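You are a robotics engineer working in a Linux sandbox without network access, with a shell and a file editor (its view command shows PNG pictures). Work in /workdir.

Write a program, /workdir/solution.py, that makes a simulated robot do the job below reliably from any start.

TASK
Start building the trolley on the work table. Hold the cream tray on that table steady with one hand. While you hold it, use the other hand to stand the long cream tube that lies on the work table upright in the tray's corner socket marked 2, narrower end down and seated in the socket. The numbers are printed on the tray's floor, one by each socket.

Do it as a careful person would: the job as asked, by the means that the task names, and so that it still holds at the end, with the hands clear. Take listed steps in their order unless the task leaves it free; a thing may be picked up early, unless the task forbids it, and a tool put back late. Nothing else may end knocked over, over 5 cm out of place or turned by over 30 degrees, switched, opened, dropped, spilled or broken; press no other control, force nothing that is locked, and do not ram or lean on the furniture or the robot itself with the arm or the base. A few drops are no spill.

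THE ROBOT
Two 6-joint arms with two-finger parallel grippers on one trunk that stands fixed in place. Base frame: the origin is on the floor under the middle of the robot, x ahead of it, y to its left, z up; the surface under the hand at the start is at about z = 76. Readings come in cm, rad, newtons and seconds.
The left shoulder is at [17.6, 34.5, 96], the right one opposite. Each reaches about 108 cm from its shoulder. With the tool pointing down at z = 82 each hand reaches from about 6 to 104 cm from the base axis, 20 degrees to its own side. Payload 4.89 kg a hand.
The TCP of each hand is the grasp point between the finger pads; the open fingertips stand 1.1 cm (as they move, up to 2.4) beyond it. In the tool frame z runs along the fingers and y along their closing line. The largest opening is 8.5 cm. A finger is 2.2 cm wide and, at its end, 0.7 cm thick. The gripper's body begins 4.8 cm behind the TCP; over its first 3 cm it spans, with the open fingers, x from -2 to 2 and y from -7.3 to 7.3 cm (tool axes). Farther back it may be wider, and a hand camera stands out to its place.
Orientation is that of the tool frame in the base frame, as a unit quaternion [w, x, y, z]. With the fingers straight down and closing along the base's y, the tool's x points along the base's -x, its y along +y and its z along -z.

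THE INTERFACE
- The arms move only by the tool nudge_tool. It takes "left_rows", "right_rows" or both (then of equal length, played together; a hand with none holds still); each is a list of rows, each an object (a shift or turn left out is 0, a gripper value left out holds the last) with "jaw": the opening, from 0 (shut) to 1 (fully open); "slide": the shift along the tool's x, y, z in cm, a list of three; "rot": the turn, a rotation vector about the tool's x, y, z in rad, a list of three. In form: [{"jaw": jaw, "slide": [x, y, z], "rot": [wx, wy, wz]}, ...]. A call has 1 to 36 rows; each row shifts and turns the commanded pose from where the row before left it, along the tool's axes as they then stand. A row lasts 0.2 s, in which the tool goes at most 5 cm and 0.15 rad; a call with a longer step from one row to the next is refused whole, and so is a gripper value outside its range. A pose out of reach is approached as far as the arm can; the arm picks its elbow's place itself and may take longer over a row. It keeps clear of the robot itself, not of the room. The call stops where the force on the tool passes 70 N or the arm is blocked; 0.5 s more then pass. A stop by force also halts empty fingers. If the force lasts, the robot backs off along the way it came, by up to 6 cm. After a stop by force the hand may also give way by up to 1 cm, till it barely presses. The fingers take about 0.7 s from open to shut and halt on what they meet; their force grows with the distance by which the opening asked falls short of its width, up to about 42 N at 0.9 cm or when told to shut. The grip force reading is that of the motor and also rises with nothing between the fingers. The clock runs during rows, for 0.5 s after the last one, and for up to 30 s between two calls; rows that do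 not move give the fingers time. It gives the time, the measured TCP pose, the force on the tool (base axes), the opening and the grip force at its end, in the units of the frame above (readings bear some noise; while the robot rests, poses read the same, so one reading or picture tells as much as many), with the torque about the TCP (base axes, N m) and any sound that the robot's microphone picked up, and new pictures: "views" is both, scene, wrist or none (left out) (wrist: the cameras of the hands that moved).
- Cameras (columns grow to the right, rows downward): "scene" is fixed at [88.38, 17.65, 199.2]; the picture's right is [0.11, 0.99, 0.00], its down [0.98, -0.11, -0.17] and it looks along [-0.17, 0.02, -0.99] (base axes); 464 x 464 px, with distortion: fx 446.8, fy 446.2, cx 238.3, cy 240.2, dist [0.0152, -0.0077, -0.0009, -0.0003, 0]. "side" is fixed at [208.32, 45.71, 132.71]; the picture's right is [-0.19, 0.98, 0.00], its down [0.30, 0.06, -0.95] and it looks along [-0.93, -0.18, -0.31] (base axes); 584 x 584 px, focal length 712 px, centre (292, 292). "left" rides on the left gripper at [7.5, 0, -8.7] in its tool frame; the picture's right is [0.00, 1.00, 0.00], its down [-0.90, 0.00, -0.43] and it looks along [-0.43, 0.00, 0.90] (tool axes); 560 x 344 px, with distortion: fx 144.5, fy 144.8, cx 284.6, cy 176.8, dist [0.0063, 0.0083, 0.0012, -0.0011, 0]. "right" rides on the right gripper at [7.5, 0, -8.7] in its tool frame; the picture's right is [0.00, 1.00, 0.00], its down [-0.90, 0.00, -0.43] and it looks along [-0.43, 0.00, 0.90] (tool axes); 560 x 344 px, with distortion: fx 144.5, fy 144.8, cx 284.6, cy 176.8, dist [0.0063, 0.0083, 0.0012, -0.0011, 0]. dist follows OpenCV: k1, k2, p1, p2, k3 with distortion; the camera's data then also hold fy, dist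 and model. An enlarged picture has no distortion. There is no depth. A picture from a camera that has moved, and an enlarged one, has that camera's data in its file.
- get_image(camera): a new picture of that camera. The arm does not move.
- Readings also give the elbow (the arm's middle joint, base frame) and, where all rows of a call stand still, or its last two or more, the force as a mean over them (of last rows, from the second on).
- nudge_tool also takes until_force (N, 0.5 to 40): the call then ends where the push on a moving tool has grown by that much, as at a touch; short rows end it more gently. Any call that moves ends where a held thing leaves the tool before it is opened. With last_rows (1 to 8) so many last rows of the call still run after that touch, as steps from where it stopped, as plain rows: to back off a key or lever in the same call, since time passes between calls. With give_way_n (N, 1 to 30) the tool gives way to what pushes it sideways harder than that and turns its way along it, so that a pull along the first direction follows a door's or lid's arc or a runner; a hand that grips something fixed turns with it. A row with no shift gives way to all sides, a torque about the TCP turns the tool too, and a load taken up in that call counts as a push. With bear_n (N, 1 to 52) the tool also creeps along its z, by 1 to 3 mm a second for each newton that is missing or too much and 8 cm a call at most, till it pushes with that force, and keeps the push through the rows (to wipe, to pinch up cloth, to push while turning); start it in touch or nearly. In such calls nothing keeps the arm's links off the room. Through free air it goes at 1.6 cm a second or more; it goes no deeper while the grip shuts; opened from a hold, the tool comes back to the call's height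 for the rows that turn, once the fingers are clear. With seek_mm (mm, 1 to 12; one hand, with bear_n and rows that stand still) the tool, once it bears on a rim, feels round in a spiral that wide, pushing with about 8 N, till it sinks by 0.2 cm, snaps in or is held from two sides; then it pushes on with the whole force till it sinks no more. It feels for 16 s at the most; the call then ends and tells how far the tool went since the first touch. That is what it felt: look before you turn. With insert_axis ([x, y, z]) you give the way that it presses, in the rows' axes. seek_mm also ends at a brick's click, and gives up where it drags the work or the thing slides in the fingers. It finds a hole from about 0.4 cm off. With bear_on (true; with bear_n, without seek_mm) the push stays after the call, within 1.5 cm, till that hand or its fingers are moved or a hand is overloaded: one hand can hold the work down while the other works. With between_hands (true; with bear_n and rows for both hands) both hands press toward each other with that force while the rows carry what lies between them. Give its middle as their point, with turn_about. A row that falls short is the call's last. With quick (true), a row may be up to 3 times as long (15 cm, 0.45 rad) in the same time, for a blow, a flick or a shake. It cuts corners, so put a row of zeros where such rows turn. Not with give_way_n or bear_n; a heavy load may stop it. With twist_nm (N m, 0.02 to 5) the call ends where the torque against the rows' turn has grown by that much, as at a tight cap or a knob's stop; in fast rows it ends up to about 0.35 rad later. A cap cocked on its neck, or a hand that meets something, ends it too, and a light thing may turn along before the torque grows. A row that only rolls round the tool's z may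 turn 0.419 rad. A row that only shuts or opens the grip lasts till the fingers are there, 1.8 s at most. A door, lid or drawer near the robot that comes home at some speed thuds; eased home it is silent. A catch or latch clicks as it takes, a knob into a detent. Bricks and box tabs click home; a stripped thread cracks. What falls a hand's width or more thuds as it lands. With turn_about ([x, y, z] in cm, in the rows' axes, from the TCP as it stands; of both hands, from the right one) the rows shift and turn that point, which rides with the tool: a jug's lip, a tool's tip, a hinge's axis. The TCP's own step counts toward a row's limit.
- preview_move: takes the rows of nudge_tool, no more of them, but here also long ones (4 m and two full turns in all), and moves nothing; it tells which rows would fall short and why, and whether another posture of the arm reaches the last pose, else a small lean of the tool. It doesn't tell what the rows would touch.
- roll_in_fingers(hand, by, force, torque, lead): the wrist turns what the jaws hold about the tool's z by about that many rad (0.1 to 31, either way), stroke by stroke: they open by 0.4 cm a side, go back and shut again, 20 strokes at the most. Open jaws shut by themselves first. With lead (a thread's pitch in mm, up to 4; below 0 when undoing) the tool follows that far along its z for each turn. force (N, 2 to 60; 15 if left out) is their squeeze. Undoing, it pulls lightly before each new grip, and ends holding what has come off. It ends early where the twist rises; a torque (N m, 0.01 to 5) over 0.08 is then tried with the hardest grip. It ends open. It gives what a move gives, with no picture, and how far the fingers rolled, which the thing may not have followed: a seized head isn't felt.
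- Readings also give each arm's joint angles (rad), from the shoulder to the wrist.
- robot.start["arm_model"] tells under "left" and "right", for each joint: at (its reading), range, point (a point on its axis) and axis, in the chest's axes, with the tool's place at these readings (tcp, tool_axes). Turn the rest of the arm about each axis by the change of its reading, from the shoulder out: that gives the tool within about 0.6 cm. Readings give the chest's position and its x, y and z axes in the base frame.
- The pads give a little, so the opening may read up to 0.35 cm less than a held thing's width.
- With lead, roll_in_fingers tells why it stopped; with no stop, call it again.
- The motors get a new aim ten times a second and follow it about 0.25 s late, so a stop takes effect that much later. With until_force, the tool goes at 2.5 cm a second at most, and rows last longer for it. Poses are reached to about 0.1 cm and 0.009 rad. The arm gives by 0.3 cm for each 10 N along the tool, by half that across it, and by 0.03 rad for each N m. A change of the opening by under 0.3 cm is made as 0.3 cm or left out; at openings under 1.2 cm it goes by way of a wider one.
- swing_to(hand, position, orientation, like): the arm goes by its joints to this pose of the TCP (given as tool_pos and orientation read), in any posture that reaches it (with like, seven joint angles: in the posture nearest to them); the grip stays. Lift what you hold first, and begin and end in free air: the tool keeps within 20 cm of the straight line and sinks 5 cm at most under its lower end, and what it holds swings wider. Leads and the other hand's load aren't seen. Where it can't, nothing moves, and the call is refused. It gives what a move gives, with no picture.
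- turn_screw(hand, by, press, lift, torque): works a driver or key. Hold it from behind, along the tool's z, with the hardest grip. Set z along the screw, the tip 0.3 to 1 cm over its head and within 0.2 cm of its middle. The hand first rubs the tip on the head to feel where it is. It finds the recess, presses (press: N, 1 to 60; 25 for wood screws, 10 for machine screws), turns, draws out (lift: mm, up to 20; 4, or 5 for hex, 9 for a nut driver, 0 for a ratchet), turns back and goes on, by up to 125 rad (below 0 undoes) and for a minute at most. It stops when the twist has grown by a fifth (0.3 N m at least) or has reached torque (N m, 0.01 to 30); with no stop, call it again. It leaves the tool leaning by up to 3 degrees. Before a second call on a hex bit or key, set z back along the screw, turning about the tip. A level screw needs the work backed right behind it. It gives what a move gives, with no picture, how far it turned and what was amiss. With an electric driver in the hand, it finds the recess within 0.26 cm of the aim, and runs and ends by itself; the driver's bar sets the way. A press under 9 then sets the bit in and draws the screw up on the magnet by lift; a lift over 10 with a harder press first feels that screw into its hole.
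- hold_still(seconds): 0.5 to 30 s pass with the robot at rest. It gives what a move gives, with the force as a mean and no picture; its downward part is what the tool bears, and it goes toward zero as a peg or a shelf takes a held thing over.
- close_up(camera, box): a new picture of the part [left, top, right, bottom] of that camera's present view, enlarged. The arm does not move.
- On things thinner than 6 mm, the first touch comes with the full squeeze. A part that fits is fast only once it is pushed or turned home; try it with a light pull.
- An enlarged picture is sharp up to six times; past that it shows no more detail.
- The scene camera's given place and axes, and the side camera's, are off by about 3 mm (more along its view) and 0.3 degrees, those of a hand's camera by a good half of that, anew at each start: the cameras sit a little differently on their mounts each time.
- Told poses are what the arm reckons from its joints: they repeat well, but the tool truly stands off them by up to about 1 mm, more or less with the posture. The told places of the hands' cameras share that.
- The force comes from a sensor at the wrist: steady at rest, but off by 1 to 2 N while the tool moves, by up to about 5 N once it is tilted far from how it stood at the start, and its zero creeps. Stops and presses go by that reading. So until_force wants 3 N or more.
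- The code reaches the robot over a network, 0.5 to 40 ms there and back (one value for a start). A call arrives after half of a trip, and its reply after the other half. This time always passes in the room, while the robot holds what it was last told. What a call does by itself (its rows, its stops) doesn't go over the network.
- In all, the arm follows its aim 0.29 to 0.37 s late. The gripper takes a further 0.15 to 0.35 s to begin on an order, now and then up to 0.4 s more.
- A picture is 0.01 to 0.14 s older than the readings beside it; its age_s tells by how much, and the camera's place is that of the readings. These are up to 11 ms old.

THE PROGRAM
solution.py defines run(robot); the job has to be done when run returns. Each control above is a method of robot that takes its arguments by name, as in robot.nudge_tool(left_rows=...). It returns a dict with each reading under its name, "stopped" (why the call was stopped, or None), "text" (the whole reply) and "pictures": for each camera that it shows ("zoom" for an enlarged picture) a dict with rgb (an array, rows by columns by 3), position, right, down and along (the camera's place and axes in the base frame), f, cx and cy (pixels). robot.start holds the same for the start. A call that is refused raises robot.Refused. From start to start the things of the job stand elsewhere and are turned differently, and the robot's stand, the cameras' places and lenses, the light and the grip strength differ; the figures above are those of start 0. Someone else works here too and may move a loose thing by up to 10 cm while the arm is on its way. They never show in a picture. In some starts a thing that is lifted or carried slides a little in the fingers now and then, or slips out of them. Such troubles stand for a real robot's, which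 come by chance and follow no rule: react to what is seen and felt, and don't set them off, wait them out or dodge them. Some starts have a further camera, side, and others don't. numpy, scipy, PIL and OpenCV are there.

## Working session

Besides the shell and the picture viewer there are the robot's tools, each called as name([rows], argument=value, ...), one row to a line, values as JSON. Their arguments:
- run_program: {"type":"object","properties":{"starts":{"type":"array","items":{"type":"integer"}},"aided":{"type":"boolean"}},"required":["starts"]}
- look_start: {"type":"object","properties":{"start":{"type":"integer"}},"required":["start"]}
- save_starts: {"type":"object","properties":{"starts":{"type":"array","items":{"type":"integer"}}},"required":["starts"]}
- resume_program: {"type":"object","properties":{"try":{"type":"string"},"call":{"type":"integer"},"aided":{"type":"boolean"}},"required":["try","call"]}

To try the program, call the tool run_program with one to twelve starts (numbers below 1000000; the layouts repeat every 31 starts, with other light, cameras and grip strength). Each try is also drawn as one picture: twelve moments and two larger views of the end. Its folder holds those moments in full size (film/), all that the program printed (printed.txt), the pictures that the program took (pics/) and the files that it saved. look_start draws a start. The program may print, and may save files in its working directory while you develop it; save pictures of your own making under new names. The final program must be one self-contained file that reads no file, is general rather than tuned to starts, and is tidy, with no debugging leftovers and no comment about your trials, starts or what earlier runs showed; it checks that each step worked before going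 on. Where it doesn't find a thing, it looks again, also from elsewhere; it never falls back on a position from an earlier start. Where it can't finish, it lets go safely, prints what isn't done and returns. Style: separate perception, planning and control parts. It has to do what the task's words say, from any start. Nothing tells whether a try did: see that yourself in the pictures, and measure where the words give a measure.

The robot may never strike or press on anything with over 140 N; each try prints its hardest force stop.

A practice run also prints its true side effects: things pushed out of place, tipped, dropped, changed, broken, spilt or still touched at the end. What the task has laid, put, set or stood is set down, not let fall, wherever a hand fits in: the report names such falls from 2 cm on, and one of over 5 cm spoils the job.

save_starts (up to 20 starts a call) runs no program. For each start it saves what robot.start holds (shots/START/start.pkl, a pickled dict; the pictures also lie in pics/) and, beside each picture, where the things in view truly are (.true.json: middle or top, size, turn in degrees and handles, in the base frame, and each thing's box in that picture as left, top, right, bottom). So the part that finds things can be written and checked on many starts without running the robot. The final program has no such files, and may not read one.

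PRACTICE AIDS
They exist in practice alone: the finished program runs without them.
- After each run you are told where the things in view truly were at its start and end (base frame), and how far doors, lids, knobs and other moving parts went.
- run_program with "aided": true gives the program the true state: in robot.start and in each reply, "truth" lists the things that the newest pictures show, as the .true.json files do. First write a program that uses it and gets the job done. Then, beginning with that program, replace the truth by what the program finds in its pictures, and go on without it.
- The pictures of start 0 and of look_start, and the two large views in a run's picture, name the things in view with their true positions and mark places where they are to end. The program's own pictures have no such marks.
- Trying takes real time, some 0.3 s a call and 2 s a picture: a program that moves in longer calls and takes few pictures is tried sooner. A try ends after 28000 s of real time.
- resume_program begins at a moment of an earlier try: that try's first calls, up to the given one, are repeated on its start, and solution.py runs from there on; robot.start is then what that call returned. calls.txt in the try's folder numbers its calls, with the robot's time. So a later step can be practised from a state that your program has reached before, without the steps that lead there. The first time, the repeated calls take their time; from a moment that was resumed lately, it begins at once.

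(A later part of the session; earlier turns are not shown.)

```bash
cd /workdir/dev; sed -n 330,601p parts/20_perception.py
```

```text
        x, y = np.meshgrid(CHART_X, CHART_Y, indexing="ij")
        self.eye, self.places = view.eye, np.dstack([x, y, np.full_like(x, height)])
        pixels, self.seen = view.lens.project(self.places)
        self.seen &= np.linalg.norm(self.places - view.eye, axis=-1) < 2.6 * (view.eye[2] - height)
        brightness, warmth = np.moveaxis(view.sample(pixels), -1, 0)
        channels = np.dstack([np.log(brightness), warmth / brightness])
        known = channels[self.seen] if self.seen.any() else channels[0]
        light = known[known[:, 0] >= np.percentile(known[:, 0], 70) - 0.5]
        grey = np.percentile(light[:, 1], 35)
        table = np.median(light[abs(light[:, 1] - grey) < 0.06], axis=0)
        self.lightness, self.warmth = np.moveaxis(channels - table, -1, 0)
        self.cream = (np.clip((self.warmth - 0.07) / 0.08, 0, 1) * (self.warmth < 0.5)
                      * (self.lightness > -0.45) * self.seen)
        self.bare = (abs(self.warmth) < 0.1) & (abs(self.lightness) < 0.55) & self.seen

    def rough_tray(self):
        """The tray's likeliest place and turn, and the share of its outline that agrees."""
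        length, width = 2 * (np.add(SOCKET_GRID, WALL_OUTSIDE))
        other = self.bare & (self.cream < 0.2)
        best = (-np.inf, None)
        for yaw in np.radians(np.arange(0, 180, 2.5)):
            whole = box_kernel(length, width, yaw)
            border = whole - box_kernel(length - 8, width - 8, yaw)
            around = box_kernel(length + 11, width + 11, yaw, reach=42) - box_kernel(
                length + 3, width + 3, yaw, reach=42)
            score = mean_over(self.cream - other, border) - mean_over(self.cream, around)
            cell = np.unravel_index(score.argmax(), score.shape)
            if score[cell] > best[0]:
                best = (score[cell], Tray(np.r_[self.places[cell][:2], RIM_Z], yaw))
        return best[1], best[0]

    def rough_tubes(self, tray):
        """The likeliest places of a lying tube, best first; either end may be the tip."""
        on_rim = self.eye + (self.places - self.eye) * (
            (RIM_Z - self.eye[2]) / (self.places[0, 0, 2] - self.eye[2]))
        off_walls = abs(tray.distance_outside(on_rim) + WALL_OUTSIDE / 2) > 1.2
        tone = np.minimum(self.lightness, 0.9) + 1.5 * self.warmth
        best, angles = np.full(tone.shape, -np.inf), np.zeros(tone.shape)
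        for angle in np.radians(np.arange(0, 180, 3)):
            core = mean_over(tone, box_kernel(3, 2.0, angle, reach=4))
            flanks = [mean_over(tone, box_kernel(3, 0.8, angle, k, reach=4)) for k in (-2.5, 2.5)]
            ridge = np.clip((core - np.maximum(*flanks)) / 0.12, -0.3, 1) * self.cream * off_walls
            score = (mean_over(ridge, box_kernel(TUBE_LENGTH, 1, angle, reach=22))
                     - 0.5 * mean_over(ridge, box_kernel(TUBE_LENGTH + 8, 1, angle, reach=22)))
            angles[score > best] = angle
            best = np.maximum(best, score)
        peaks = np.argwhere((best == ndimage.maximum_filter(best, 13)) & (best > 0.12))
        cells = sorted(map(tuple, peaks), key=lambda cell: -best[cell])[:5]
        return [lying_tube(self.places[cell], angles[cell]) for cell in cells]

    def room(self, tube):
        """For each cell, how far the table around it is bare, the tube not counting."""
        places = self.places.reshape(-1, 3)
        near = segment_distances(places, places, tube.tip[None], tube.at(TUBE_LENGTH)[None])
        free = self.bare | (near.reshape(self.bare.shape) < TUBE_RADIUS + 2.0)
        blocked = ndimage.binary_opening(~free, np.ones((2, 2)))
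        return Room(ndimage.distance_transform_edt(~blocked) * CHART_CELL)


@dataclass(frozen=True, eq=False)
class Room:
    """How much bare table there is around each place."""
    distances: np.ndarray

    def around(self, points):
        cells = np.rint((points[..., :2] - (CHART_X[0], CHART_Y[0])) / CHART_CELL).astype(int)
        cells = np.clip(cells, 0, np.array(self.distances.shape) - 1)
        return self.distances[cells[..., 0], cells[..., 1]]


# ---- The numbers by the sockets -----------------------------------------------------------

DIGIT_INSET = 3.35      # from the socket, along both walls
DIGIT_SCALE = 16        # pixels per cm
DIGIT_STROKES = {
    1: [(-.55, .5), (0, .78), (0, -.75), (-.55, -.75), (.55, -.75)],
    2: [(-.42, .42), (-.3, .68), (0, .76), (.33, .66), (.43, .4), (.3, .1), (-.3, -.42),
        (-.48, -.73), (.55, -.73)],
    3: [(-.42, .45), (-.27, .7), (0, .76), (.33, .66), (.42, .4), (.27, .12), (-.1, .03),
        (.3, -.08), (.46, -.38), (.33, -.68), (0, -.76), (-.3, -.7), (-.46, -.42)],
    4: [(.3, -.8), (.3, .78), (.2, .78), (-.55, -.38), (.62, -.38)]}


def digit_template(digit):
    canvas = np.zeros((8 * 36, 8 * 28), np.uint8)
    line = np.array(DIGIT_STROKES[digit]) * [1, -1] * 8 * DIGIT_SCALE + [8 * 14, 8 * 18]
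    cv2.polylines(canvas, [line.astype(np.int32)], False, 255, round(0.3 * 8 * DIGIT_SCALE))
    small = cv2.resize(canvas, (28, 36), interpolation=cv2.INTER_AREA).astype(np.float32)
    return cv2.GaussianBlur(small, (0, 0), 1.0)


def digit_scores(view, tray, corner):
    """How well each digit, upright and upside down, matches the floor by one socket."""
    steps = np.arange(-1.8, 1.8, 1 / DIGIT_SCALE)
    x, y = np.meshgrid(steps, -steps)
    middle = Tray.CORNER_SIGNS[corner] * np.subtract(SOCKET_GRID, DIGIT_INSET)
    pixels, seen = view.lens.project(
        tray.outward(np.dstack([x + middle[0], y + middle[1], np.full_like(x, FLOOR_Z - RIM_Z)])))
    if seen.mean() < 0.9:
        return np.zeros((2, len(DIGIT_STROKES)))
    patch = np.log(view.sample(pixels)[..., 0])
    ink = cv2.morphologyEx(patch, cv2.MORPH_BLACKHAT, np.ones((13, 13), np.uint8))
    return np.array([[cv2.matchTemplate(turned, digit_template(digit), cv2.TM_CCOEFF_NORMED).max()
                      for digit in DIGIT_STROKES] for turned in (ink, ink[::-1, ::-1].copy())])


def wanted_corner(scores):
    """The corner whose number is the wanted one, from scores by corner, turn and digit; or None."""
    evidence = np.maximum(scores - 0.55, 0)
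    totals = np.zeros(4)
    for turn, digits in itertools.product((0, 1), itertools.permutations(DIGIT_STROKES)):
        corner = digits.index(WANTED_SOCKET)
        total = sum(evidence[k, turn, digit - 1] for k, digit in enumerate(digits))
        totals[corner] = max(totals[corner], total)
    second, first = np.sort(totals)[-2:]
    return int(totals.argmax()) if first - second > 0.15 else None


# ---- Finding and measuring the things -----------------------------------------------------

def shows_tube(fit, ends=("tip", "butt", "spigot")):
    """Whether a fit has the tube's sides and at least one of these parts at its ends."""
    return (fit.count("body") >= 12 and fit.share("body") > 0.7
            and any(fit.count(end) >= 5 and fit.share(end) > (0.8 if end == "spigot" else 0.5)
                    for end in ends))


def right_way_round(view, tube):
    """The tube or its reverse, whichever has its ends' widths as in the picture; or None."""
    errors = [refine(view, TubeOutline(guess, UP), 0, [1, 1, 1, 0.03, 0.005]).error("spigot", "collar")
              for guess in (tube, tube.flipped())]
    if max(errors) < 1.5 * min(errors) + 0.1:
        return None
    return tube if errors[0] < errors[1] else tube.flipped()


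def gap_darkness(view, mouth):
    """How dark the band between the tube's shoulder and the socket's rim is; faint once seated."""
    near = level(azimuth(view.eye - mouth))
    heights = np.arange(-1.5, 1.5, 0.025)[:, None]
    points = circle(mouth + heights * UP, TUBE_RADIUS, near, np.cross(UP, near),
                    np.linspace(-1.35, 1.35, 55))[0]
    unrolled = cv2.GaussianBlur(np.log(view.sample(view.lens.project(points)[0])[..., 0]), (0, 0), 1)
    dark = cv2.morphologyEx(unrolled, cv2.MORPH_BLACKHAT, np.ones((31, 1), np.uint8))
    return float(np.percentile(dark[20:-20].max(0), 90))


class Eyes:
    """Takes pictures, and finds and measures the things in them."""

    def __init__(self, robot, pose_of):
        self.robot, self.pose_of = robot, pose_of
        self.lenses = {camera: Lens.of(picture, camera)
                       for camera, picture in robot.start["pictures"].items()}
        self.mounts = {hand: pose_of(hand).inverse() @ self.lenses[hand].pose for hand in HANDS}

    def lens(self, camera):
        if camera in HANDS:
            return replace(self.lenses[camera], pose=self.pose_of(camera) @ self.mounts[camera])
        return self.lenses[camera]

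    def look(self, camera):
        return View(self.robot.get_image(camera=camera)["pictures"][camera], camera)

    def close_up(self, camera, points, margin):
        """An enlarged view of those points that the camera sees, or else its whole view."""
        box = self.lens(camera).box(points, margin)
        if box is None:
            return self.look(camera)
        return View(self.robot.close_up(camera=camera, box=box)["pictures"]["zoom"], camera)

    def find_tray(self, view, known):
        """The tray with its wanted corner, or None. A known tray that hasn't moved isn't read anew."""
        rough, agreement = Chart(view, RIM_Z - 1).rough_tray()
        if agreement < 0.35:
            return None
        camera = view.camera
        view = self.close_up(camera, np.vstack([rough.corners, rough.middle]), 4.0)
        fit = search(view, TrayOutline(rough), [(1.2, 0.2), (1.2, 0.2), (0.035, 0.007)], [1, 1, 0.03])
        if fit.count("ring") < 20 or fit.share("ring", "wall") < 0.45:
            return None
        tray = fit.thing
        for same in (tray, tray.moved((0, 0), np.pi)):
            if known and same.distance_to(known) < 3.0:
                return replace(same, wanted=known.wanted)
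        scores = np.array([digit_scores(view, tray, corner) for corner in range(4)])
        for corner in range(4):
            if wanted_corner(scores) is None:
                near = self.close_up(camera, tray.corners[corner, None], 8.0)
                scores[corner] = digit_scores(near, tray, corner)
        wanted = wanted_corner(scores)
        return None if wanted is None else replace(tray, wanted=wanted)

    def find_tube(self, view, tray):
        """The lying tube and the room on the table, or None."""
        chart = Chart(view, TABLE_Z + TUBE_RADIUS)
        for rough in chart.rough_tubes(tray):
            near = self.close_up(view.camera, rough.points(), 4.5)
            fit = search(near, TubeOutline(tray.resting(rough), UP),
                         [(3, 0.15), (1.5, 0.15), (0, 1), (0.05, 0.01), (0, 1)],
                         [1, 1, 0.3, 0.03, 0.01])
            tube = right_way_round(near, fit.thing) if shows_tube(fit) else None
            if tube:
                return tray.resting(tube), chart.room(tube)
        return None

    def tube_under(self, hand, guess, tray):
        """The lying tube as the hand's camera sees it near a guess, or None."""
        view = self.close_up(hand, guess.points(), 4.0)
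        fit = search(view, TubeOutline(guess, UP),
                     [(2, 0.15), (1.8, 0.15), (1, 0.5), (0.03, 0.015), (0, 1)],
                     [1, 1, 0.7, 0.03, 0.03])
        if not shows_tube(fit) or fit.error("spigot", "collar") > 1.0:
            return None
        resting = tray.resting(fit.thing)
        return resting if resting.distance_to(fit.thing) < 1.2 else fit.thing

    def tube_in(self, hand, guess):
        """The held tube in the tool's frame, wherever it has slid from a guess; or None."""
        pose = self.pose_of(hand)
        tube = guess.carried_by(pose)
        outline = TubeOutline(tube, pose.axes[:, 2], (tube.tip - pose.place) @ tube.heading)
        spreads = [2, 0.3, 1, 0.03, 0.2]
        view = self.close_up(hand, tube.points(), 3.0)
        fit = search(view, outline, [(0.6, 0.1), (0.2, 0.1), (0.6, 0.2), (0, 1), (0.04, 0.02)], spreads)
        if not shows_tube(fit) or fit.share("body", "spigot", "collar", "tip", "butt") < 0.85:
            wide = search(self.look(hand), outline,
                          [(7, 0.2), (0.2, 0.2), (1.6, 0.4), (0, 1), (0.45, 0.045)], spreads, 1.3)
            outline = TubeOutline(wide.thing, pose.axes[:, 2], (wide.thing.tip - pose.place) @ wide.thing.heading)
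            view = self.close_up(hand, wide.thing.points(), 3.0)
            fit = search(view, outline, [(0.6, 0.1), (0.2, 0.1), (0.8, 0.2), (0, 1), (0.08, 0.02)], spreads)
        return fit.thing.seen_from(pose) if shows_tube(fit, ["tip"]) else None

    def tray_under(self, hand, guess):
        """The tray, set right across the wall that the hand's camera sees under it; or None."""
        across = level(azimuth(self.pose_of(hand).axes[:, 1]))
        fit = search(self.look(hand), WallsOutline(guess), [(1.2, 0.1), (1.2, 0.1), (0, 1)],
                     [0.7, 0.7, 0.006], 1.5)
        if fit.count("wall") < 6 or fit.share("wall") < 0.5:
            return None
        return guess.moved((fit.thing.middle - guess.middle) @ across * across)

    def mouth_and_tip(self, hand, socket, held):
        """The socket's mouth (or None), and whether the held tube's tip is where it should be."""
        tube = held.carried_by(self.pose_of(hand))
        view = self.close_up(hand, np.array([socket, tube.tip]), 3.0)

        def behind_tube(points, eye):
            sight = np.broadcast_to(eye, points.shape)
            ends = tube.at(TUBE_RADIUS - 0.2)[None], tube.at(TUBE_LENGTH)[None]
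            return segment_distances(sight, points, *ends)[:, 0] < TUBE_RADIUS + 0.5

        mouth = search(view, MouthOutline(socket, view.eye), [(1.5, 0.05), (1.5, 0.05), (0.6, 0.3)],
                       [1, 1, 0.5], 1.5, behind_tube)
        tip = refine(view, TubeOutline(tube, tube.tip - view.eye, 0.0), 0,
                     [0.03, 0.03, 0.003, 0.001, 0.001], 3.0)
        is_mouth = mouth.count("ring") >= 20 and mouth.share("ring", "bore") > 0.6
        return mouth.thing if is_mouth else None, tip.share("tip") > 0.6

    def is_seated(self, hand, mouth):
        """Whether the hand's camera sees no gap between the tube's shoulder and the rim."""
        return gap_darkness(self.close_up(hand, mouth[None], 3.0), mouth) < OPEN_GAP

    def is_standing(self, tube):
        """Whether the fixed camera sees the tube upright at this place."""
        eye = self.lens("scene").pose.place
        view = self.close_up("scene", tube.points(), 4.0)
        fit = search(view, TubeOutline(tube, level(azimuth(tube.tip - eye))),
                     [(0, 1), (1.6, 0.1), (1.6, 0.1), (0, 1), (0, 1)], [0.1, 1, 1, 0.01, 0.01])
        return fit.share("body", "collar", "butt") > 0.6
```

```bash
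cd /workdir/dev; cat parts/30_planning.py
```

```text
# ======================================================================================
# Planning
# ======================================================================================

REAL_JOINTS = [0, 1, 3, 4, 5, 6]
CAMERA_IN_TOOL = np.array([7.5, 0.0, -8.7])
GRIP_LEAN = np.radians(30)      # the fingers lean toward the tip, so the hand's camera sees it
GRIP_FROM_TIP = 12.0
GRIP_ABOVE_AXIS = 1.0
LOOK_HEIGHT = 9.0
HOVER = 3.2                     # the tip's height over the rim while the socket is measured
NARROW_OPENING = 5.0
FINGERTIPS_ON_TOP = 3.4         # this far above a grip, the shut fingers touch the tube's top
TRUNK_POLE = capsule([-2.0, 0.0, 80.0], [-2.0, 0.0, 175.0], 6.0)[None]


def by_cost(option):
    return option[0]


def other_hand(hand):
    return HANDS[1 - HANDS.index(hand)]


class Arm:
    """Closed-form kinematics of one arm, elbow up, and a capsule model of its links."""

    def __init__(self, start, hand):
        model = start["arm_model"][hand]
        points = np.array(model["point"])[REAL_JOINTS] + start["chest position"]
        axes = np.array(model["axis"])[REAL_JOINTS]
        tcp = np.array(model["tcp"]) + start["chest position"]
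        self.side = np.sign(axes[0, 2])
        self.base = points[0]
        self.upper = np.linalg.norm(np.cross(points[2] - points[1], axes[1]))
        self.fore = np.linalg.norm(np.cross(points[3] - points[2], axes[1]))
        self.offset = (points[4] - points[0]) @ axes[1]
        self.wrist = abs((points[5] - points[4]) @ axes[4])
        self.hand = abs((tcp - points[4]) @ axes[5])
        self.limits = np.array(model["range"])[REAL_JOINTS] + [0.1, -0.1]
        self.limits[2, 0] = 0.22
        self.limits[4] = (0.45, np.pi - 0.45)

    def _chain(self, q):
        out = level(self.side * q[0])
        across = level(self.side * q[0] + np.pi / 2)
        elbow = self.base + self.upper * (np.sin(q[1]) * out + np.cos(q[1]) * UP)
        bend = q[1] + q[2]
        wrist = elbow + self.fore * (np.sin(bend) * out + np.cos(bend) * UP)
        pitch = bend - q[3]
        link = np.cos(pitch) * out - np.sin(pitch) * UP
        normal = np.sin(pitch) * out + np.cos(pitch) * UP
        z = -np.sin(q[4]) * normal + self.side * np.cos(q[4]) * across
        beside = -np.sin(q[4]) * across - self.side * np.cos(q[4]) * normal
        x = -np.cos(q[5]) * link - self.side * np.sin(q[5]) * beside
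        y = self.side * np.sin(q[5]) * link - np.cos(q[5]) * beside
        place = wrist + self.offset * across + self.wrist * link + self.hand * z
        return Pose(place, np.column_stack([x, y, z])), elbow, wrist, across, link

    def pose(self, q):
        return self._chain(q)[0]

    def joints(self, pose):
        """The joint angles for a pose, or None where it is out of reach."""
        x, z = pose.axes[:, 0], pose.axes[:, 2]
        centre = pose.place - self.hand * z - self.base
        radius = np.hypot(centre[0], centre[1])
        if radius < abs(self.offset) + 8:
            return None
        swing = azimuth(centre) - np.arcsin(self.offset / radius)
        out, across = level(swing), level(swing + np.pi / 2)
        size = np.hypot(z @ out, z[2])
        if size < 0.2:
            return None
        link = (z @ out * UP - z[2] * out) / size
        wrist = centre - self.wrist * link
        forward, height = wrist @ out, wrist[2]
        cosine = ((forward ** 2 + height ** 2 - self.upper ** 2 - self.fore ** 2)
                  / (2 * self.upper * self.fore))
        if abs(cosine) > 1:
            return None
        elbow = np.arccos(cosine)
        shoulder = (np.arctan2(forward, height)
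                    - np.arctan2(self.fore * np.sin(elbow), self.upper + self.fore * cosine))
        pitch = shoulder + elbow - np.arctan2(-link[2], link @ out)
        beside = (z @ across * z - across) / size
        q = np.array([self.side * swing, shoulder, elbow, (pitch + 1.3) % (2 * np.pi) - 1.3,
                      np.arctan2(size, self.side * z @ across),
                      np.arctan2(-self.side * x @ beside, -x @ link)])
        return q if np.all((q >= self.limits[:, 0]) & (q <= self.limits[:, 1])) else None

    def strain(self, q):
        """A cost that grows as the arm is stretched or its joints near their ends."""
        span = np.sqrt(self.upper ** 2 + self.fore ** 2 + 2 * self.upper * self.fore * np.cos(q[2]))
        spare = self.upper + self.fore - span
        return (4 / (spare + 0.5) + 0.6 * (q[4] - np.pi / 2) ** 2 + 0.03 * abs(q[5])
                + 3 * max(0, abs(q[5]) - 2.6) + 3 * max(0, q[2] - 2.4))

    def body(self, q, jaws=FULL_OPENING):
        """Capsules from the shoulder out; the last three are the camera and the fingers."""
        pose, elbow, wrist, across, link = self._chain(q)
        inward = self.side * across
        x, y, z = pose.axes.T
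        tcp, bend = pose.place, wrist + self.offset * across
        camera = tcp + pose.axes @ CAMERA_IN_TOOL
        root, tip = (jaws / 2 + 1.25) * y, (jaws / 2 + 0.35) * y
        return np.array([
            capsule(self.base, self.base + 15 * inward, 7.0),
            capsule(self.base + 13.8 * inward, elbow + 13.8 * inward, 6.0),
            capsule(elbow, elbow + 16 * inward, 6.5),
            capsule(elbow, wrist, 5.0),
            capsule(wrist - 2 * inward, bend, 4.5),
            capsule(bend - 2 * link, bend + self.wrist * link, 4.5),
            capsule(tcp - (self.hand + 2) * z, tcp - 10 * z, 4.3),
            capsule(tcp - 6 * z - 5 * y, tcp - 6 * z + 5 * y, 2.4),
            capsule(camera - y, camera + y, 2.6),
            capsule(tcp - 4 * z - root, tcp + 0.6 * z - tip, 1.1),
            capsule(tcp - 4 * z + root, tcp + 0.6 * z + tip, 1.1)])

    @property
    def park(self):
        """A posture beside the work, out of the other arm's way and the cameras' view."""
        return np.array([-0.85, -0.25, 1.95, 1.70, np.pi / 2, -0.3])


def lowest(capsules):
    return float((np.minimum(capsules[:, 2], capsules[:, 5]) - capsules[:, 6]).min())


def leaning_axes(along, approach, lean):
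    """Tool axes with the camera toward along and the fingers leaning that way from approach."""
    x = np.cos(lean) * along - np.sin(lean) * approach
    z = np.sin(lean) * along + np.cos(lean) * approach
    return np.column_stack([x, np.cross(z, x), z])


@dataclass(frozen=True, eq=False)
class Grip:
    """A way to take the tube: where, how far leaning, the camera to which end, how wide open."""
    from_tip: float
    lean: float
    camera_to: int = 1
    jaws: float = FULL_OPENING

    def pose(self, tube, approach=-UP):
        approach = unit(approach - (approach @ tube.heading) * tube.heading)
        return Pose(tube.at(self.from_tip) - GRIP_ABOVE_AXIS * approach,
                    leaning_axes(self.camera_to * tube.heading, approach, self.lean))

    @property
    def held(self):
        """The tube in the tool's frame."""
        tube = lying_tube(np.zeros(3), 0.0)
        return tube.seen_from(self.pose(tube))


STANDING_GRIP = Grip(GRIP_FROM_TIP, GRIP_LEAN)


def moving_grips():
    """Grips for moving the tube on the table, with a cost each; the camera sees an end in all."""
    for from_end, lean, camera_to, jaws in itertools.product(
            (17.0, 14.0, 11.0, 8.0), (30, 42, 20), (1, -1), (FULL_OPENING, NARROW_OPENING)):
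        from_tip = from_end if camera_to > 0 else TUBE_LENGTH - from_end
        cost = (17 - from_end) ** 2 / 30 + abs(lean - 30) / 20 + (FULL_OPENING - jaws) / 7
        yield Grip(from_tip, np.radians(lean), camera_to, jaws), cost


@dataclass(frozen=True, eq=False)
class Hold:
    """A way to hold the tray, in the tray's own axes."""
    local: Pose

    def pose(self, tray):
        return Pose(tray.outward(self.local.place), tray.axes @ self.local.axes)


@dataclass(frozen=True, eq=False)
class Roles:
    """Which hand stands the tube and from which side, and how the other holds the tray."""
    stander: str
    facing: float
    hold: Hold
    cost: float

    @property
    def holder(self):
        return other_hand(self.stander)


def standing_pose(held, tip, facing):
    """The tool pose that has the held tube upright with its tip at this place."""
    axes = leaning_axes(-UP, level(facing), GRIP_LEAN)
    axes = turn_onto(axes @ held.heading, -UP) @ axes
    return Pose(tip - axes @ held.tip, axes)


def waiting_pose(held, tray, facing):
    """The tool pose that has the tube upright over the tray's floor, near the socket."""
    return standing_pose(held, tray.socket + 4.5 * UP + 6 * unit(tray.middle - tray.socket), facing)


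def backing_off(facing):
    return 3 * UP - 9 * level(facing)


def lookout_pose(base, target):
    """A pose high over the table from which the hand's camera sees the area around a target."""
    forward = level(azimuth(target - base))
    reach = np.clip((target - base) @ forward - 15, 35, 75)
    return Pose(np.r_[(base + reach * forward)[:2], TABLE_Z + 42],
                leaning_axes(-forward, -UP, np.radians(-20)))


def free_places(near, tray, room):
    """Ways to lay the tube on bare table, each with a cost for crowding and for the way there."""
    for dx, dy in itertools.product(np.arange(-45, 46, 5.0), repeat=2):
        if room.around(near.middle + [dx, dy, 0]) < 5:
            continue
        for angle in np.radians(np.arange(0, 360, 15)):
            laid = lying_tube(near.middle + [dx, dy, 0], angle)
            space = min(room.around(laid.points()).min(), tray.distance_outside(laid.points()).min())
            if space >= 5:
                yield laid, (0.025 * np.hypot(dx, dy) + 0.15 * angle_between(laid.heading, near.heading)
                             + 0.03 * max(0, 12 - space) ** 2)


def wall_holds():
    """Grips on the tray's walls with some wall in the camera's view, and a cost for leaning."""
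    for axis, sign in itertools.product((0, 1), (1, -1)):
        normal, along = sign * np.eye(3)[axis], np.eye(3)[1 - axis]
        span = SOCKET_GRID[1 - axis] - 6.0
        for offset, camera_to, lean, tilt in itertools.product(
                np.linspace(-span, span, 7), (1, -1), (-15, 0, 15, 25, 35, 45, 52), (0, 6, 12)):
            if SOCKET_GRID[1 - axis] - camera_to * offset < 10 + 0.2 * lean:
                continue
            place = normal * (SOCKET_GRID[axis] + WALL_MIDDLE) + along * offset - 0.7 * UP
            approach = -np.cos(np.radians(tilt)) * UP - np.sin(np.radians(tilt)) * normal
            axes = leaning_axes(camera_to * along, approach, np.radians(lean))
            yield Hold(Pose(place, axes)), abs(lean) / 60 + tilt / 3


class Planner:
    """Chooses grips, places and collision-free routes for the two arms."""

    def __init__(self, start):
        self.arms = {hand: Arm(start, hand) for hand in HANDS}
        self.fixtures = {other_hand(hand): np.vstack([arm.body(arm.park), TRUNK_POLE])
                         for hand, arm in self.arms.items()}
        self.random = np.random.default_rng(0)
        self.misgrips = []      # hand, opening and pose of each grip that didn't get the tube

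    def reach(self, hand, poses):
        """Joint angles for poses that follow one another closely, or None if one fails."""
        chain = []
        for pose in poses:
            q = self.arms[hand].joints(pose)
            if q is None or (chain and abs(q[5] - chain[-1][5]) > 2.0):
                return None
            chain.append(q)
        return chain

    def _strain(self, hand, chain):
        return max(self.arms[hand].strain(q) for q in chain)

    def standing_chain(self, hand, tray, facing):
        """Joint angles with the tube seated, hovering, waiting, and let go of."""
        seated = standing_pose(STANDING_GRIP.held, tray.socket - SPIGOT_LENGTH * UP, facing)
        return self.reach(hand, [seated, seated.shifted(7 * UP),
                                 waiting_pose(STANDING_GRIP.held, tray, facing),
                                 seated.shifted(backing_off(facing))])

    def roles(self, tray, stander):
        """The best way for this hand to stand the tube while the other holds, or None."""
        holder = other_hand(stander)
        arm, holder_arm = self.arms[stander], self.arms[holder]
        stands = []
        for facing in azimuth(tray.socket - arm.base) + np.radians(np.arange(-70, 71, 7)):
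            chain = self.standing_chain(stander, tray, facing)
            if chain:
                body = np.vstack([arm.body(q) for q in chain]
                                 + [Tube(tray.socket + 3 * UP, -UP).body()])
                stands.append((self._strain(stander, chain), facing, body))
        if not stands:
            return None
        holds = []
        for hold, cost in wall_holds():
            pose = hold.pose(tray)
            chain = self.reach(holder, [pose, pose.shifted(LOOK_HEIGHT * UP)])
            if chain and np.linalg.norm(pose.place - tray.socket) > 15:
                holds.append((cost + self._strain(holder, chain), hold, chain))
        best = None
        for hold_cost, hold, chain in sorted(holds, key=by_cost):
            if best and hold_cost + min(entry[0] for entry in stands) >= best.cost:
                break
            bodies = [holder_arm.body(q) for q in chain]
            if lowest(bodies[0][:-2]) < RIM_Z - 0.3:
                continue
            for stand_cost, facing, body in stands:
                if best and hold_cost + stand_cost >= best.cost:
                    continue
                gap = capsule_gap(np.vstack(bodies), body)
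                cost = hold_cost + stand_cost + 0.25 * max(0, 12 - gap)
                if gap > 3 and (best is None or cost < best.cost):
                    best = Roles(stander, facing, hold, cost)
        return best

    def grip_cost(self, hand, grip, tube, tray):
        """The cost of taking or laying the tube with this grip, or None if it can't be done."""
        pose = grip.pose(tube)
        chain = self.reach(hand, [pose, pose.shifted(LOOK_HEIGHT * UP)])
        if chain is None:
            return None
        body = self.arms[hand].body(chain[0], grip.jaws)
        if lowest(body[:-2]) < RIM_Z - 1.0 or capsule_gap(body[4:], tray.walls()) < -0.5:
            return None
        if self._gaps(hand, chain[1], self.fixtures[hand], grip.held)[[0, 1, 3, 4]].min() < 2.0:
            return None
        if any((hand, grip.jaws) == misgrip[:2] and np.linalg.norm(misgrip[2].place - pose.place) < 2
               and misgrip[2].axes[:, 0] @ pose.axes[:, 0] > 0.9 for misgrip in self.misgrips):
            return None
        return self._strain(hand, chain)

    def standing_grip(self, hand, tube, tray):
        """The grip with which this hand takes the tube to stand it, or None."""
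        for jaws in (FULL_OPENING, NARROW_OPENING):
            grip = replace(STANDING_GRIP, jaws=jaws)
            if self.grip_cost(hand, grip, tube, tray) is not None:
                return grip
        return None

    def lay_place(self, hand, grip, near, tray, room):
        """The best free place for this hand to lay the tube down, or None."""
        options = [(cost + strain, laid) for laid, cost in free_places(near, tray, room)
                   if (strain := self.grip_cost(hand, grip, laid, tray)) is not None]
        return min(options, key=by_cost)[1] if options else None

    def relay(self, tube, tray, room, stander):
        """A hand, grip and free place to lay the tube so that stander can take it, or None."""
        takes = [(cost + strain, hand, grip) for hand in HANDS for grip, cost in moving_grips()
                 if (strain := self.grip_cost(hand, grip, tube, tray)) is not None]
        places = [(cost + strain, laid) for laid, cost in free_places(tube, tray, room)
                  if (strain := self.grip_cost(stander, STANDING_GRIP, laid, tray)) is not None]
        takes.sort(key=by_cost)
        best, best_cost = None, np.inf
        for place_cost, laid in sorted(places, key=by_cost):
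            for take_cost, hand, grip in takes:
                if place_cost + take_cost >= best_cost:
                    break
                lay_cost = self.grip_cost(hand, grip, laid, tray)
                if lay_cost is None:
                    continue
                rolls = [self.arms[hand].joints(grip.pose(lying))[5] for lying in (tube, laid)]
                cost = place_cost + take_cost + lay_cost + 0.2 * abs(rolls[1] - rolls[0])
                if cost < best_cost:
                    best, best_cost = (hand, grip, laid), cost
        return best

    def roll(self, tube, tray, room):
        """A hand, a pose for its shut fingers on the tube, and the way to roll it free; or None."""
        raised = Tube(tube.tip + FINGERTIPS_ON_TOP * UP, tube.heading)
        options = [(cost + strain, hand, shut) for hand in HANDS for grip, cost in moving_grips()
                   if (strain := self.grip_cost(hand, shut := replace(grip, jaws=0.0), raised, tray))
                   is not None]
        if not options:
            return None

        def space(direction):
            points = tube.points() + 5 * direction
            outside = tray.distance_outside(points)
            return np.where(outside > 0, np.minimum(outside, room.around(points)),
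                            -outside - WALL_OUTSIDE).mean()

        sideways = level(azimuth(tube.heading) + np.pi / 2)
        return *min(options, key=by_cost)[1:], max(sideways, -sideways, key=space)

    def is_stuck(self, tube):
        """Whether several grips have failed on the tube where it lies."""
        return sum(capsule_gap(tube.body(), capsule(pose.place, pose.place, 0)[None]) < 1
                   for _, _, pose in self.misgrips) >= 3

    def _gaps(self, hand, q, obstacles, held):
        """A posture's gaps to the obstacles, to the arm itself, and to the height of the rim."""
        arm = self.arms[hand]
        body = arm.body(q)
        gaps = [capsule_gap(body[2:], obstacles), capsule_gap(body[6:], body[[0, 1, 3]]) + 1.5,
                lowest(body[2:]) - RIM_Z]
        if held is None:
            return np.array(gaps)
        load = held.carried_by(arm.pose(q)).body()
        return np.array(gaps + [capsule_gap(load, obstacles), capsule_gap(load, body[:4]),
                                lowest(load) - RIM_Z])

    def route(self, hand, start, goal, obstacles, held=None):
        """Joint waypoints from start to goal that keep above the tray and clear of obstacles."""
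        arm = self.arms[hand]
        obstacles = np.vstack([obstacles, TRUNK_POLE])
        at_goal = self._gaps(hand, goal, obstacles, held)
        if at_goal[::3].min() < 0.5:
            raise Trouble(f"something is where the {hand} arm should go")
        least = np.minimum(np.minimum(at_goal, self._gaps(hand, start, obstacles, held)), 2.5) - 0.3

        def is_clear(points):
                count = int(np.abs((b - a) * [3, 3, 2, 1.3, 1.3, 0.7]).sum() / 0.15) + 2
                if any((self._gaps(hand, q, obstacles, held) < least).any()
                       for q in np.linspace(a, b, count)):
                    return False
            return True

        def raised(q, height):
            lifted = arm.joints(arm.pose(q).shifted(height * UP))
            return lifted if lifted is not None else q - [0, height / 90, 0, 0, 0, 0]

        def candidates():
            for arch, long_way in itertools.product((0, 2, 4, 7) if held else (), (False, True)):
                chain = self.reach(hand, arm.pose(start).sweep_to(arm.pose(goal), arch, long_way))
                if chain and np.abs(np.diff(chain, axis=0)).max() < 0.35:
                    yield chain
            yield [start, goal]
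            for height in (4, 8, 14, 22):
                yield [start, raised((start + goal) / 2, height), goal]
                yield [start, raised(start, height), raised(goal, height), goal]
            for spread in np.linspace(0.1, 0.8, 300):
                shares = np.sort(self.random.random((self.random.integers(1, 3), 1)), axis=0)
                detours = self.random.normal(0, spread, (len(shares), 6)) * [1, 0.6, 0.8, 0.6, 0.4, 0.6]
                yield [start, *np.clip(start + (goal - start) * shares + detours, *arm.limits.T), goal]

        for points in candidates():
            if is_clear(points):
                return points
        raise Trouble(f"no clear route for the {hand} arm")

    def poses_along(self, hand, waypoints, stride, twist):
        """Tool poses along joint waypoints, one for each row, starting and ending gently."""
        arm = self.arms[hand]
        postures = np.vstack([np.linspace(a, b, int(np.abs(b - a).max() / 0.05) + 2)
                              for a, b in zip(waypoints, waypoints[1:])])
        poses = [arm.pose(q) for q in postures]
        steps = np.linalg.norm([a.step_to(b) for a, b in zip(poses, poses[1:])], axis=2)
        rows = np.r_[0, np.cumsum((steps / [stride, twist]).max(1) + 1e-6)]
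        count = int(rows[-1]) + 3
        speeds = np.minimum(np.minimum(np.arange(count) + 1, count - np.arange(count)), 2.5)
        times = np.cumsum(speeds) / speeds.sum() * rows[-1]
        return [arm.pose(q) for q in np.transpose([np.interp(times, rows, joint) for joint in postures.T])]
```

```bash
cd /workdir/dev; cat parts/40_control.py parts/50_job.py
```

```text
# ======================================================================================
# Control
# ======================================================================================

MAX_ROWS = 36


class Driver:
    """Turns poses into calls of the robot and keeps its newest readings."""

    def __init__(self, robot):
        self.robot = robot
        self.readings = robot.start

    def pose(self, hand):
        w, x, y, z = self.readings[f"{hand}_orientation"]
        return Pose(np.array(self.readings[f"{hand}_tool_pos"]),
                    Rotation.from_quat([x, y, z, w]).as_matrix())

    def joints(self, hand):
        return np.array(self.readings[f"{hand}_joint angles"])[REAL_JOINTS]

    def opening(self, hand):
        return self.readings[f"{hand}_grip_width"]

    def force(self, hand):
        return np.array(self.readings[f"{hand}_wrist_force"])

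    def _nudge(self, **arguments):
        self.readings = self.robot.nudge_tool(**arguments)
        return self.readings["stopped"]

    def _rows(self, hand, poses):
        steps = (a.step_to(b) for a, b in zip([self.pose(hand), *poses], poses))
        return [{"slide": shift.tolist(), "rot": turn.tolist()} for shift, turn in steps]

    def follow(self, paths, **options):
        """Runs each hand through its poses; gives the reason if that was stopped."""
        for first in range(0, max(map(len, paths.values())), MAX_ROWS):
            rows = {f"{hand}_rows": self._rows(hand, poses[first:first + MAX_ROWS])
                    for hand, poses in paths.items() if len(poses) > first}
            count = max(map(len, rows.values()))
            stopped = self._nudge(**{name: some + [{}] * (count - len(some))
                                     for name, some in rows.items()}, **options)
            if stopped:
                return stopped
        return None

    def straight(self, hand, goal, stride=1.5, **options):
        return self.follow({hand: self.pose(hand).line_to(goal, stride)}, **options)

    def set_jaws(self, hand, opening):
        self._nudge(**{f"{hand}_rows": [{"jaw": opening / FULL_OPENING}, {}, {}]})

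    def rest(self, seconds=0.5):
        self.readings = self.robot.hold_still(seconds=seconds)



# ======================================================================================
# The job
# ======================================================================================

ROUNDS = 20
RELAY_COST = 3.0
TUBE_OPENINGS = (3.3, 3.8)      # what the jaws read with the tube well between them
WALL_OPENINGS = (1.0, 2.6)
SEATING_FORCES = (22, 31, 40)


class Job:
    """The steps of the task. Each checks its result and raises Trouble where it isn't right."""

    def __init__(self, robot):
        self.refused = robot.Refused
        self.driver = Driver(robot)
        self.eyes = Eyes(robot, self.driver.pose)
        self.planner = Planner(robot.start)
        self.tray = self.tube = self.room = None
        self.carrier = self.grip = self.held = None
        self.standing, self.seated = None, False

    # ---- Moving ---------------------------------------------------------------------------

    def travel(self, hand, goal):
        """Takes a hand along a clear route to a pose or to joint angles."""
        arms, driver, other = self.planner.arms, self.driver, other_hand(hand)
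        posture = arms[hand].joints(goal) if isinstance(goal, Pose) else goal
        if posture is None:
            raise Trouble(f"the {hand} hand can't reach its goal")
        if np.abs(posture - driver.joints(hand)).max() < 0.02:
            return
        obstacles = [arms[other].body(driver.joints(other))]
        if self.carrier == other:
            obstacles.append(self.held.carried_by(driver.pose(other)).body())
        if self.standing:
            obstacles.append(self.standing.body())
        held = self.held if self.carrier == hand else None
        waypoints = self.planner.route(hand, driver.joints(hand), posture, np.vstack(obstacles), held)
        poses = self.planner.poses_along(hand, waypoints, *((3.0, 0.1) if held else (4.0, 0.12)))
        stopped = driver.follow({hand: poses})
        if stopped or np.linalg.norm(driver.pose(hand).place - poses[-1].place) > 1.5:
            raise Trouble(f"the {hand} hand didn't arrive: {stopped or 'it fell short'}")

    def slide(self, hand, goal, stride=1.5, **options):
        """Takes a hand straight to a pose on a way that should be free."""
        if self.planner.arms[hand].joints(goal) is None:
            raise Trouble(f"the {hand} hand can't reach its goal")
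        stopped = self.driver.straight(hand, goal, stride, **options)
        if stopped:
            raise Trouble(f"the {hand} hand was stopped: {stopped}")

    def rise(self, hand, height):
        """Lifts a hand straight up, if it is lower than that, as far as the arm reaches."""
        pose = self.driver.pose(hand)
        for lift in np.arange(height - pose.place[2], 0.5, -1.0):
            if self.planner.arms[hand].joints(pose.shifted(lift * UP)) is not None:
                return self.slide(hand, pose.shifted(lift * UP))

    def retire(self, hand):
        """Opens an empty hand, lifts it clear of the tray, and parks it."""
        if self.driver.opening(hand) < NARROW_OPENING - 0.5:
            self.driver.set_jaws(hand, NARROW_OPENING)
        self.rise(hand, RIM_Z + 7)
        self.travel(hand, self.planner.arms[hand].park)

    def withdraw(self):
        """Lets go of the tray, lays down what is still held, and parks both arms."""
        if self.carrier:
            self.driver.set_jaws(self.carrier, 0)
            if self.driver.opening(self.carrier) > 2.0:
                with contextlib.suppress(Trouble):
                    self.retire(other_hand(self.carrier))
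                self.put_back()
            self.carrier = None
        first, second = sorted(HANDS, key=self.driver.opening)
        try:
            self.retire(first)
        except Trouble:
            first, second = second, first
            self.retire(first)
        self.retire(second)

    # ---- Looking --------------------------------------------------------------------------

    def views(self):
        """Views of the table: the fixed camera's twice, then the hands' from above."""
        yield self.eyes.look("scene")
        self.driver.rest(2.0)
        yield self.eyes.look("scene")
        scene = self.eyes.lens("scene").pose
        middle = scene.place + scene.axes[:, 2] * (TABLE_Z - scene.place[2]) / scene.axes[2, 2]
        for shift, hand in itertools.product((0, -20, 20), HANDS):
            try:
                self.travel(hand, lookout_pose(self.planner.arms[hand].base, middle + [shift, 0, 0]))
            except Trouble:
                continue
            yield self.eyes.look(hand)
            self.retire(hand)

    def survey(self):
        """Finds the tray, its wanted socket and the lying tube."""
        tray = None
        for view in self.views():
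            tray = tray or self.eyes.find_tray(view, self.tray)
            found = tray and self.eyes.find_tube(view, tray)
            if found:
                self.tray, (self.tube, self.room), self.standing = tray, found, None
                return self.withdraw()
        raise Trouble("the tube wasn't found" if tray else "the tray's socket wasn't found")

    def check_grip(self):
        opening = self.driver.opening(self.carrier)
        if not TUBE_OPENINGS[0] < opening < TUBE_OPENINGS[1]:
            raise Trouble(f"the {self.carrier} jaws read {opening:.1f} cm, not the tube's width")

    def measure_held(self):
        """Checks that the tube is still well in the fingers, and finds how it sits there."""
        hand = self.carrier
        self.check_grip()
        held = self.eyes.tube_in(hand, self.held)
        if held is None:
            raise Trouble(f"the tube isn't seen in the {hand} hand")
        self.held, meant = held, self.grip.held
        along = held.tip @ held.heading - self.grip.from_tip
        deeper = held.at(held.tip @ held.heading)[2] - meant.at(meant.tip @ meant.heading)[2]
        if angle_between(held.heading, meant.heading) > 0.25 or abs(along) > 4.5 or deeper > 1.0:
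            raise Trouble(f"the tube has slid too far in the {hand} hand")

    # ---- Handling the tube ----------------------------------------------------------------

    def see_tube(self, hand):
        seen = self.eyes.tube_under(hand, self.tube, self.tray)
        if seen is None:
            raise Trouble("the tube is no longer where it was seen")
        return seen

    def reach_for(self, hand, grip):
        """Puts the open fingers round the lying tube, looking again at each height on the way."""
        for height in (3.5, 0.0):
            self.tube = self.see_tube(hand)
            self.slide(hand, grip.pose(self.tube).shifted(height * UP), 0.5, until_force=8)
        if self.see_tube(hand).distance_to(self.tube) > 1.0:
            raise Trouble("the tube has moved between the fingers")

    def take(self, hand, grip):
        """Picks the lying tube up."""
        self.driver.set_jaws(hand, grip.jaws)
        self.planner.misgrips.append((hand, grip.jaws, grip.pose(self.tube)))
        self.travel(hand, grip.pose(self.tube).shifted(LOOK_HEIGHT * UP))
        self.reach_for(hand, grip)
        self.carrier, self.grip = hand, grip
        self.held = self.tube.seen_from(self.driver.pose(hand))
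        self.driver.set_jaws(hand, 0)
        self.check_grip()
        self.planner.misgrips.clear()
        self.slide(hand, self.driver.pose(hand).shifted(LOOK_HEIGHT * UP))
        self.check_grip()

    def roll(self, hand, grip, direction):
        """Rolls the tube away from what it lies against, in strokes of the shut fingertips."""
        self.planner.misgrips.clear()
        self.driver.set_jaws(hand, 0)
        self.travel(hand, grip.pose(self.tube).shifted(LOOK_HEIGHT * UP))
        on_top = grip.pose(self.see_tube(hand)).shifted(FINGERTIPS_ON_TOP * UP)
        for offset in (-0.4, 1.0, 2.4):
            start = on_top.shifted(offset * direction)
            self.slide(hand, start.shifted(1.5 * UP), 0.5, until_force=6)
            if not self.driver.straight(hand, start.shifted(-0.9 * UP), 0.15, until_force=4):
                break
            pressing = self.driver.pose(hand).shifted(-0.2 * UP)
            self.driver.follow({hand: [pressing, *pressing.line_to(pressing.shifted(2.8 * direction), 0.3)]})
            self.rise(hand, start.place[2] + 1.5)
        self.rise(hand, RIM_Z + 7)

    def lay(self, place):
        """Sets the held tube down by touch, and lets go of it."""
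        hand, pose = self.carrier, self.grip.pose(place)
        above = self.driver.pose(hand).place - pose.place
        if np.hypot(*above[:2]) > 1.5 or angle_between(self.driver.pose(hand).axes[:, 0], pose.axes[:, 0]) > 0.1:
            self.rise(hand, self.driver.pose(hand).place[2] + RIM_Z + 3
                      - lowest(self.held.carried_by(self.driver.pose(hand)).body()))
            self.travel(hand, pose.shifted(LOOK_HEIGHT * UP))
        self.driver.straight(hand, pose.shifted(0.8 * UP), 0.5, until_force=6)
        self.driver.straight(hand, pose.shifted(-0.3 * UP), 0.2, until_force=5)
        self.driver.set_jaws(hand, self.grip.jaws)
        self.carrier = None

    def put_back(self):
        """Lays the held tube where it was taken from if the hand is still there, or on bare table."""
        pose = self.driver.pose(self.carrier)
        place = self.tube
        if np.hypot(*(pose.place - self.grip.pose(place).place)[:2]) > 1.5:
            self.tray = self.eyes.find_tray(self.eyes.look("scene"), self.tray) or self.tray
            place = self.planner.lay_place(self.carrier, self.grip, place, self.tray, self.room) or place
        self.lay(place)

    # ---- Holding the tray -----------------------------------------------------------------

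    def hold_tray(self, roles):
        """Grips a wall of the tray; gives the tray as it was last seen."""
        hand = roles.holder
        self.driver.set_jaws(hand, NARROW_OPENING)
        self.travel(hand, roles.hold.pose(self.tray).shifted(LOOK_HEIGHT * UP))
        tray = (self.eyes.tray_under(hand, self.tray)
                or self.eyes.find_tray(self.eyes.look("scene"), self.tray))
        if tray is None or tray.distance_to(self.tray) > 3.0:
            raise Trouble("the tray is no longer where it was seen")
        for height in (3.5, 0.0):
            self.slide(hand, roles.hold.pose(tray).shifted(height * UP), 0.5, until_force=8)
        self.driver.set_jaws(hand, 0)
        self.check_hold(hand)
        return tray

    def check_hold(self, hand):
        if not WALL_OPENINGS[0] < self.driver.opening(hand) < WALL_OPENINGS[1]:
            raise Trouble(f"the {hand} hand hasn't got the tray's wall")

    # ---- Standing the tube ----------------------------------------------------------------

    def tip(self):
        return self.held.carried_by(self.driver.pose(self.carrier)).tip

    def is_caught(self, lift):
        """Lifts the upright tube with a light pull; tells whether the socket holds it back."""
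        goal = self.driver.pose(self.carrier).shifted(lift * UP)
        return lift > 0.3 and bool(self.driver.straight(self.carrier, goal, 0.25, until_force=4.5))

    def lower(self, mouth, facing):
        """Lowers the tip till it is resisted; tells whether it is in the socket, not on its rim."""
        hand = self.carrier
        for _ in range(3):
            self.slide(hand, standing_pose(self.held, mouth + 0.6 * UP, facing), 0.5)
            if np.hypot(*(self.tip() - mouth)[:2]) < 0.05:
                break
        past_home = standing_pose(self.held, mouth - (SPIGOT_LENGTH + 0.6) * UP, facing)
        self.driver.straight(hand, past_home, 0.15, until_force=6)
        return mouth[2] - self.tip()[2] > 0.6

    def learn_from_rim(self, mouth):
        """The tip that rests on the rim is at the rim's height: moves it there along the sight line."""
        pose, eye = self.driver.pose(self.carrier), self.eyes.lens(self.carrier).pose.place
        tube = self.held.carried_by(pose)
        on_rim = eye + (tube.tip - eye) * (mouth[2] - eye[2]) / (tube.tip[2] - eye[2])
        self.held = Tube(on_rim, tube.heading).seen_from(pose)

    def enter(self, socket, roles):
        """Guides the tip into the socket until its push fit resists; gives the mouth's place."""
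        hand = self.carrier
        for _ in range(10):
            if self.is_caught(socket[2] + HOVER - self.tip()[2]):
                return socket
            self.slide(hand, standing_pose(self.held, socket + HOVER * UP, roles.facing), 1.0)
            self.check_hold(roles.holder)
            mouth, tip_is_there = self.eyes.mouth_and_tip(hand, socket, self.held)
            if not tip_is_there:
                if mouth is None and self.is_caught(1.2):
                    return socket
                self.measure_held()
            elif mouth is not None and np.hypot(*(mouth - socket)[:2]) < 0.6:
                if self.lower(mouth, roles.facing):
                    return mouth
                self.learn_from_rim(mouth)
            socket = socket if mouth is None else mouth
        raise Trouble("the tube doesn't enter the socket")

    def press_home(self, mouth):
        """Presses the tube down, harder each time, until no gap is seen or it yields no more."""
        hand = self.carrier
        for force in SEATING_FORCES:
            before = self.driver.pose(hand)
            self.driver.straight(hand, before.shifted(-2.4 * UP), 0.1, until_force=force)
            if self.eyes.is_seated(hand, mouth):
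                return True
            if force > SEATING_FORCES[0] and before.place[2] - self.driver.pose(hand).place[2] < 0.06:
                return True
        return False

    def stand(self, roles, grip):
        """Takes the tube, holds the tray, seats the tube, and lets go of the tube first."""
        hand = roles.stander
        self.take(hand, grip)
        self.measure_held()
        self.travel(hand, waiting_pose(self.held, self.tray, roles.facing))
        self.measure_held()
        tray = self.hold_tray(roles)
        mouth = self.enter(tray.socket, roles)
        self.seated = self.press_home(mouth)
        self.driver.set_jaws(hand, FULL_OPENING)
        self.carrier, self.standing = None, Tube(mouth - SPIGOT_LENGTH * UP, -UP)
        self.slide(hand, self.driver.pose(hand).shifted(backing_off(roles.facing)), 1.0)

    # ---- The whole ------------------------------------------------------------------------

    def work(self):
        """Stands the tube, or first moves it to where the hand that must stand it can take it."""
        planner, options = self.planner, []
        for hand in HANDS:
            roles = planner.roles(self.tray, hand)
            if roles:
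                grip = planner.standing_grip(hand, self.tube, self.tray)
                options.append((roles.cost + (0 if grip else RELAY_COST), roles, grip))
        if not options:
            raise Trouble("the arms can't reach both the socket and a wall of the tray")
        for _, roles, grip in [] if planner.is_stuck(self.tube) else sorted(options, key=by_cost):
            if grip:
                return self.stand(roles, grip)
            relay = planner.relay(self.tube, self.tray, self.room, roles.stander)
            if relay:
                hand, grip, place = relay
                self.take(hand, grip)
                return self.lay(place)
        roll = planner.roll(self.tube, self.tray, self.room)
        if roll is None:
            raise Trouble("neither hand can reach the tube")
        return self.roll(*roll)

    def give_up(self):
        """Lowers what is still held until it touches, opens the hands and parks them."""
        with contextlib.suppress(Trouble, self.refused):
            self.withdraw()
        if self.carrier:
            pose = self.driver.pose(self.carrier)
            self.driver.straight(self.carrier, pose.shifted((TABLE_Z + 2 - pose.place[2]) * UP), 0.5,
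                                 until_force=5)
            self.driver.set_jaws(self.carrier, NARROW_OPENING)
            self.carrier = None
            self.give_up()

    def run(self):
        """Works in rounds, each from parked arms and a new look; gives what isn't done, or None."""
        for _ in range(ROUNDS):
            try:
                self.withdraw()
                if self.standing and self.eyes.is_standing(self.standing):
                    return None if self.seated else "the tube stands in the socket, but not home"
                self.survey()
                self.work()
            except (Trouble, self.refused) as trouble:
                print(f"Trying again: {trouble}.")
        self.give_up()
        return "the tube isn't seen standing in the socket"


def run(robot):
    missing = Job(robot).run()
    print(f"Not done: {missing}." if missing else f"The tube stands seated in socket {WANTED_SOCKET}.")
```

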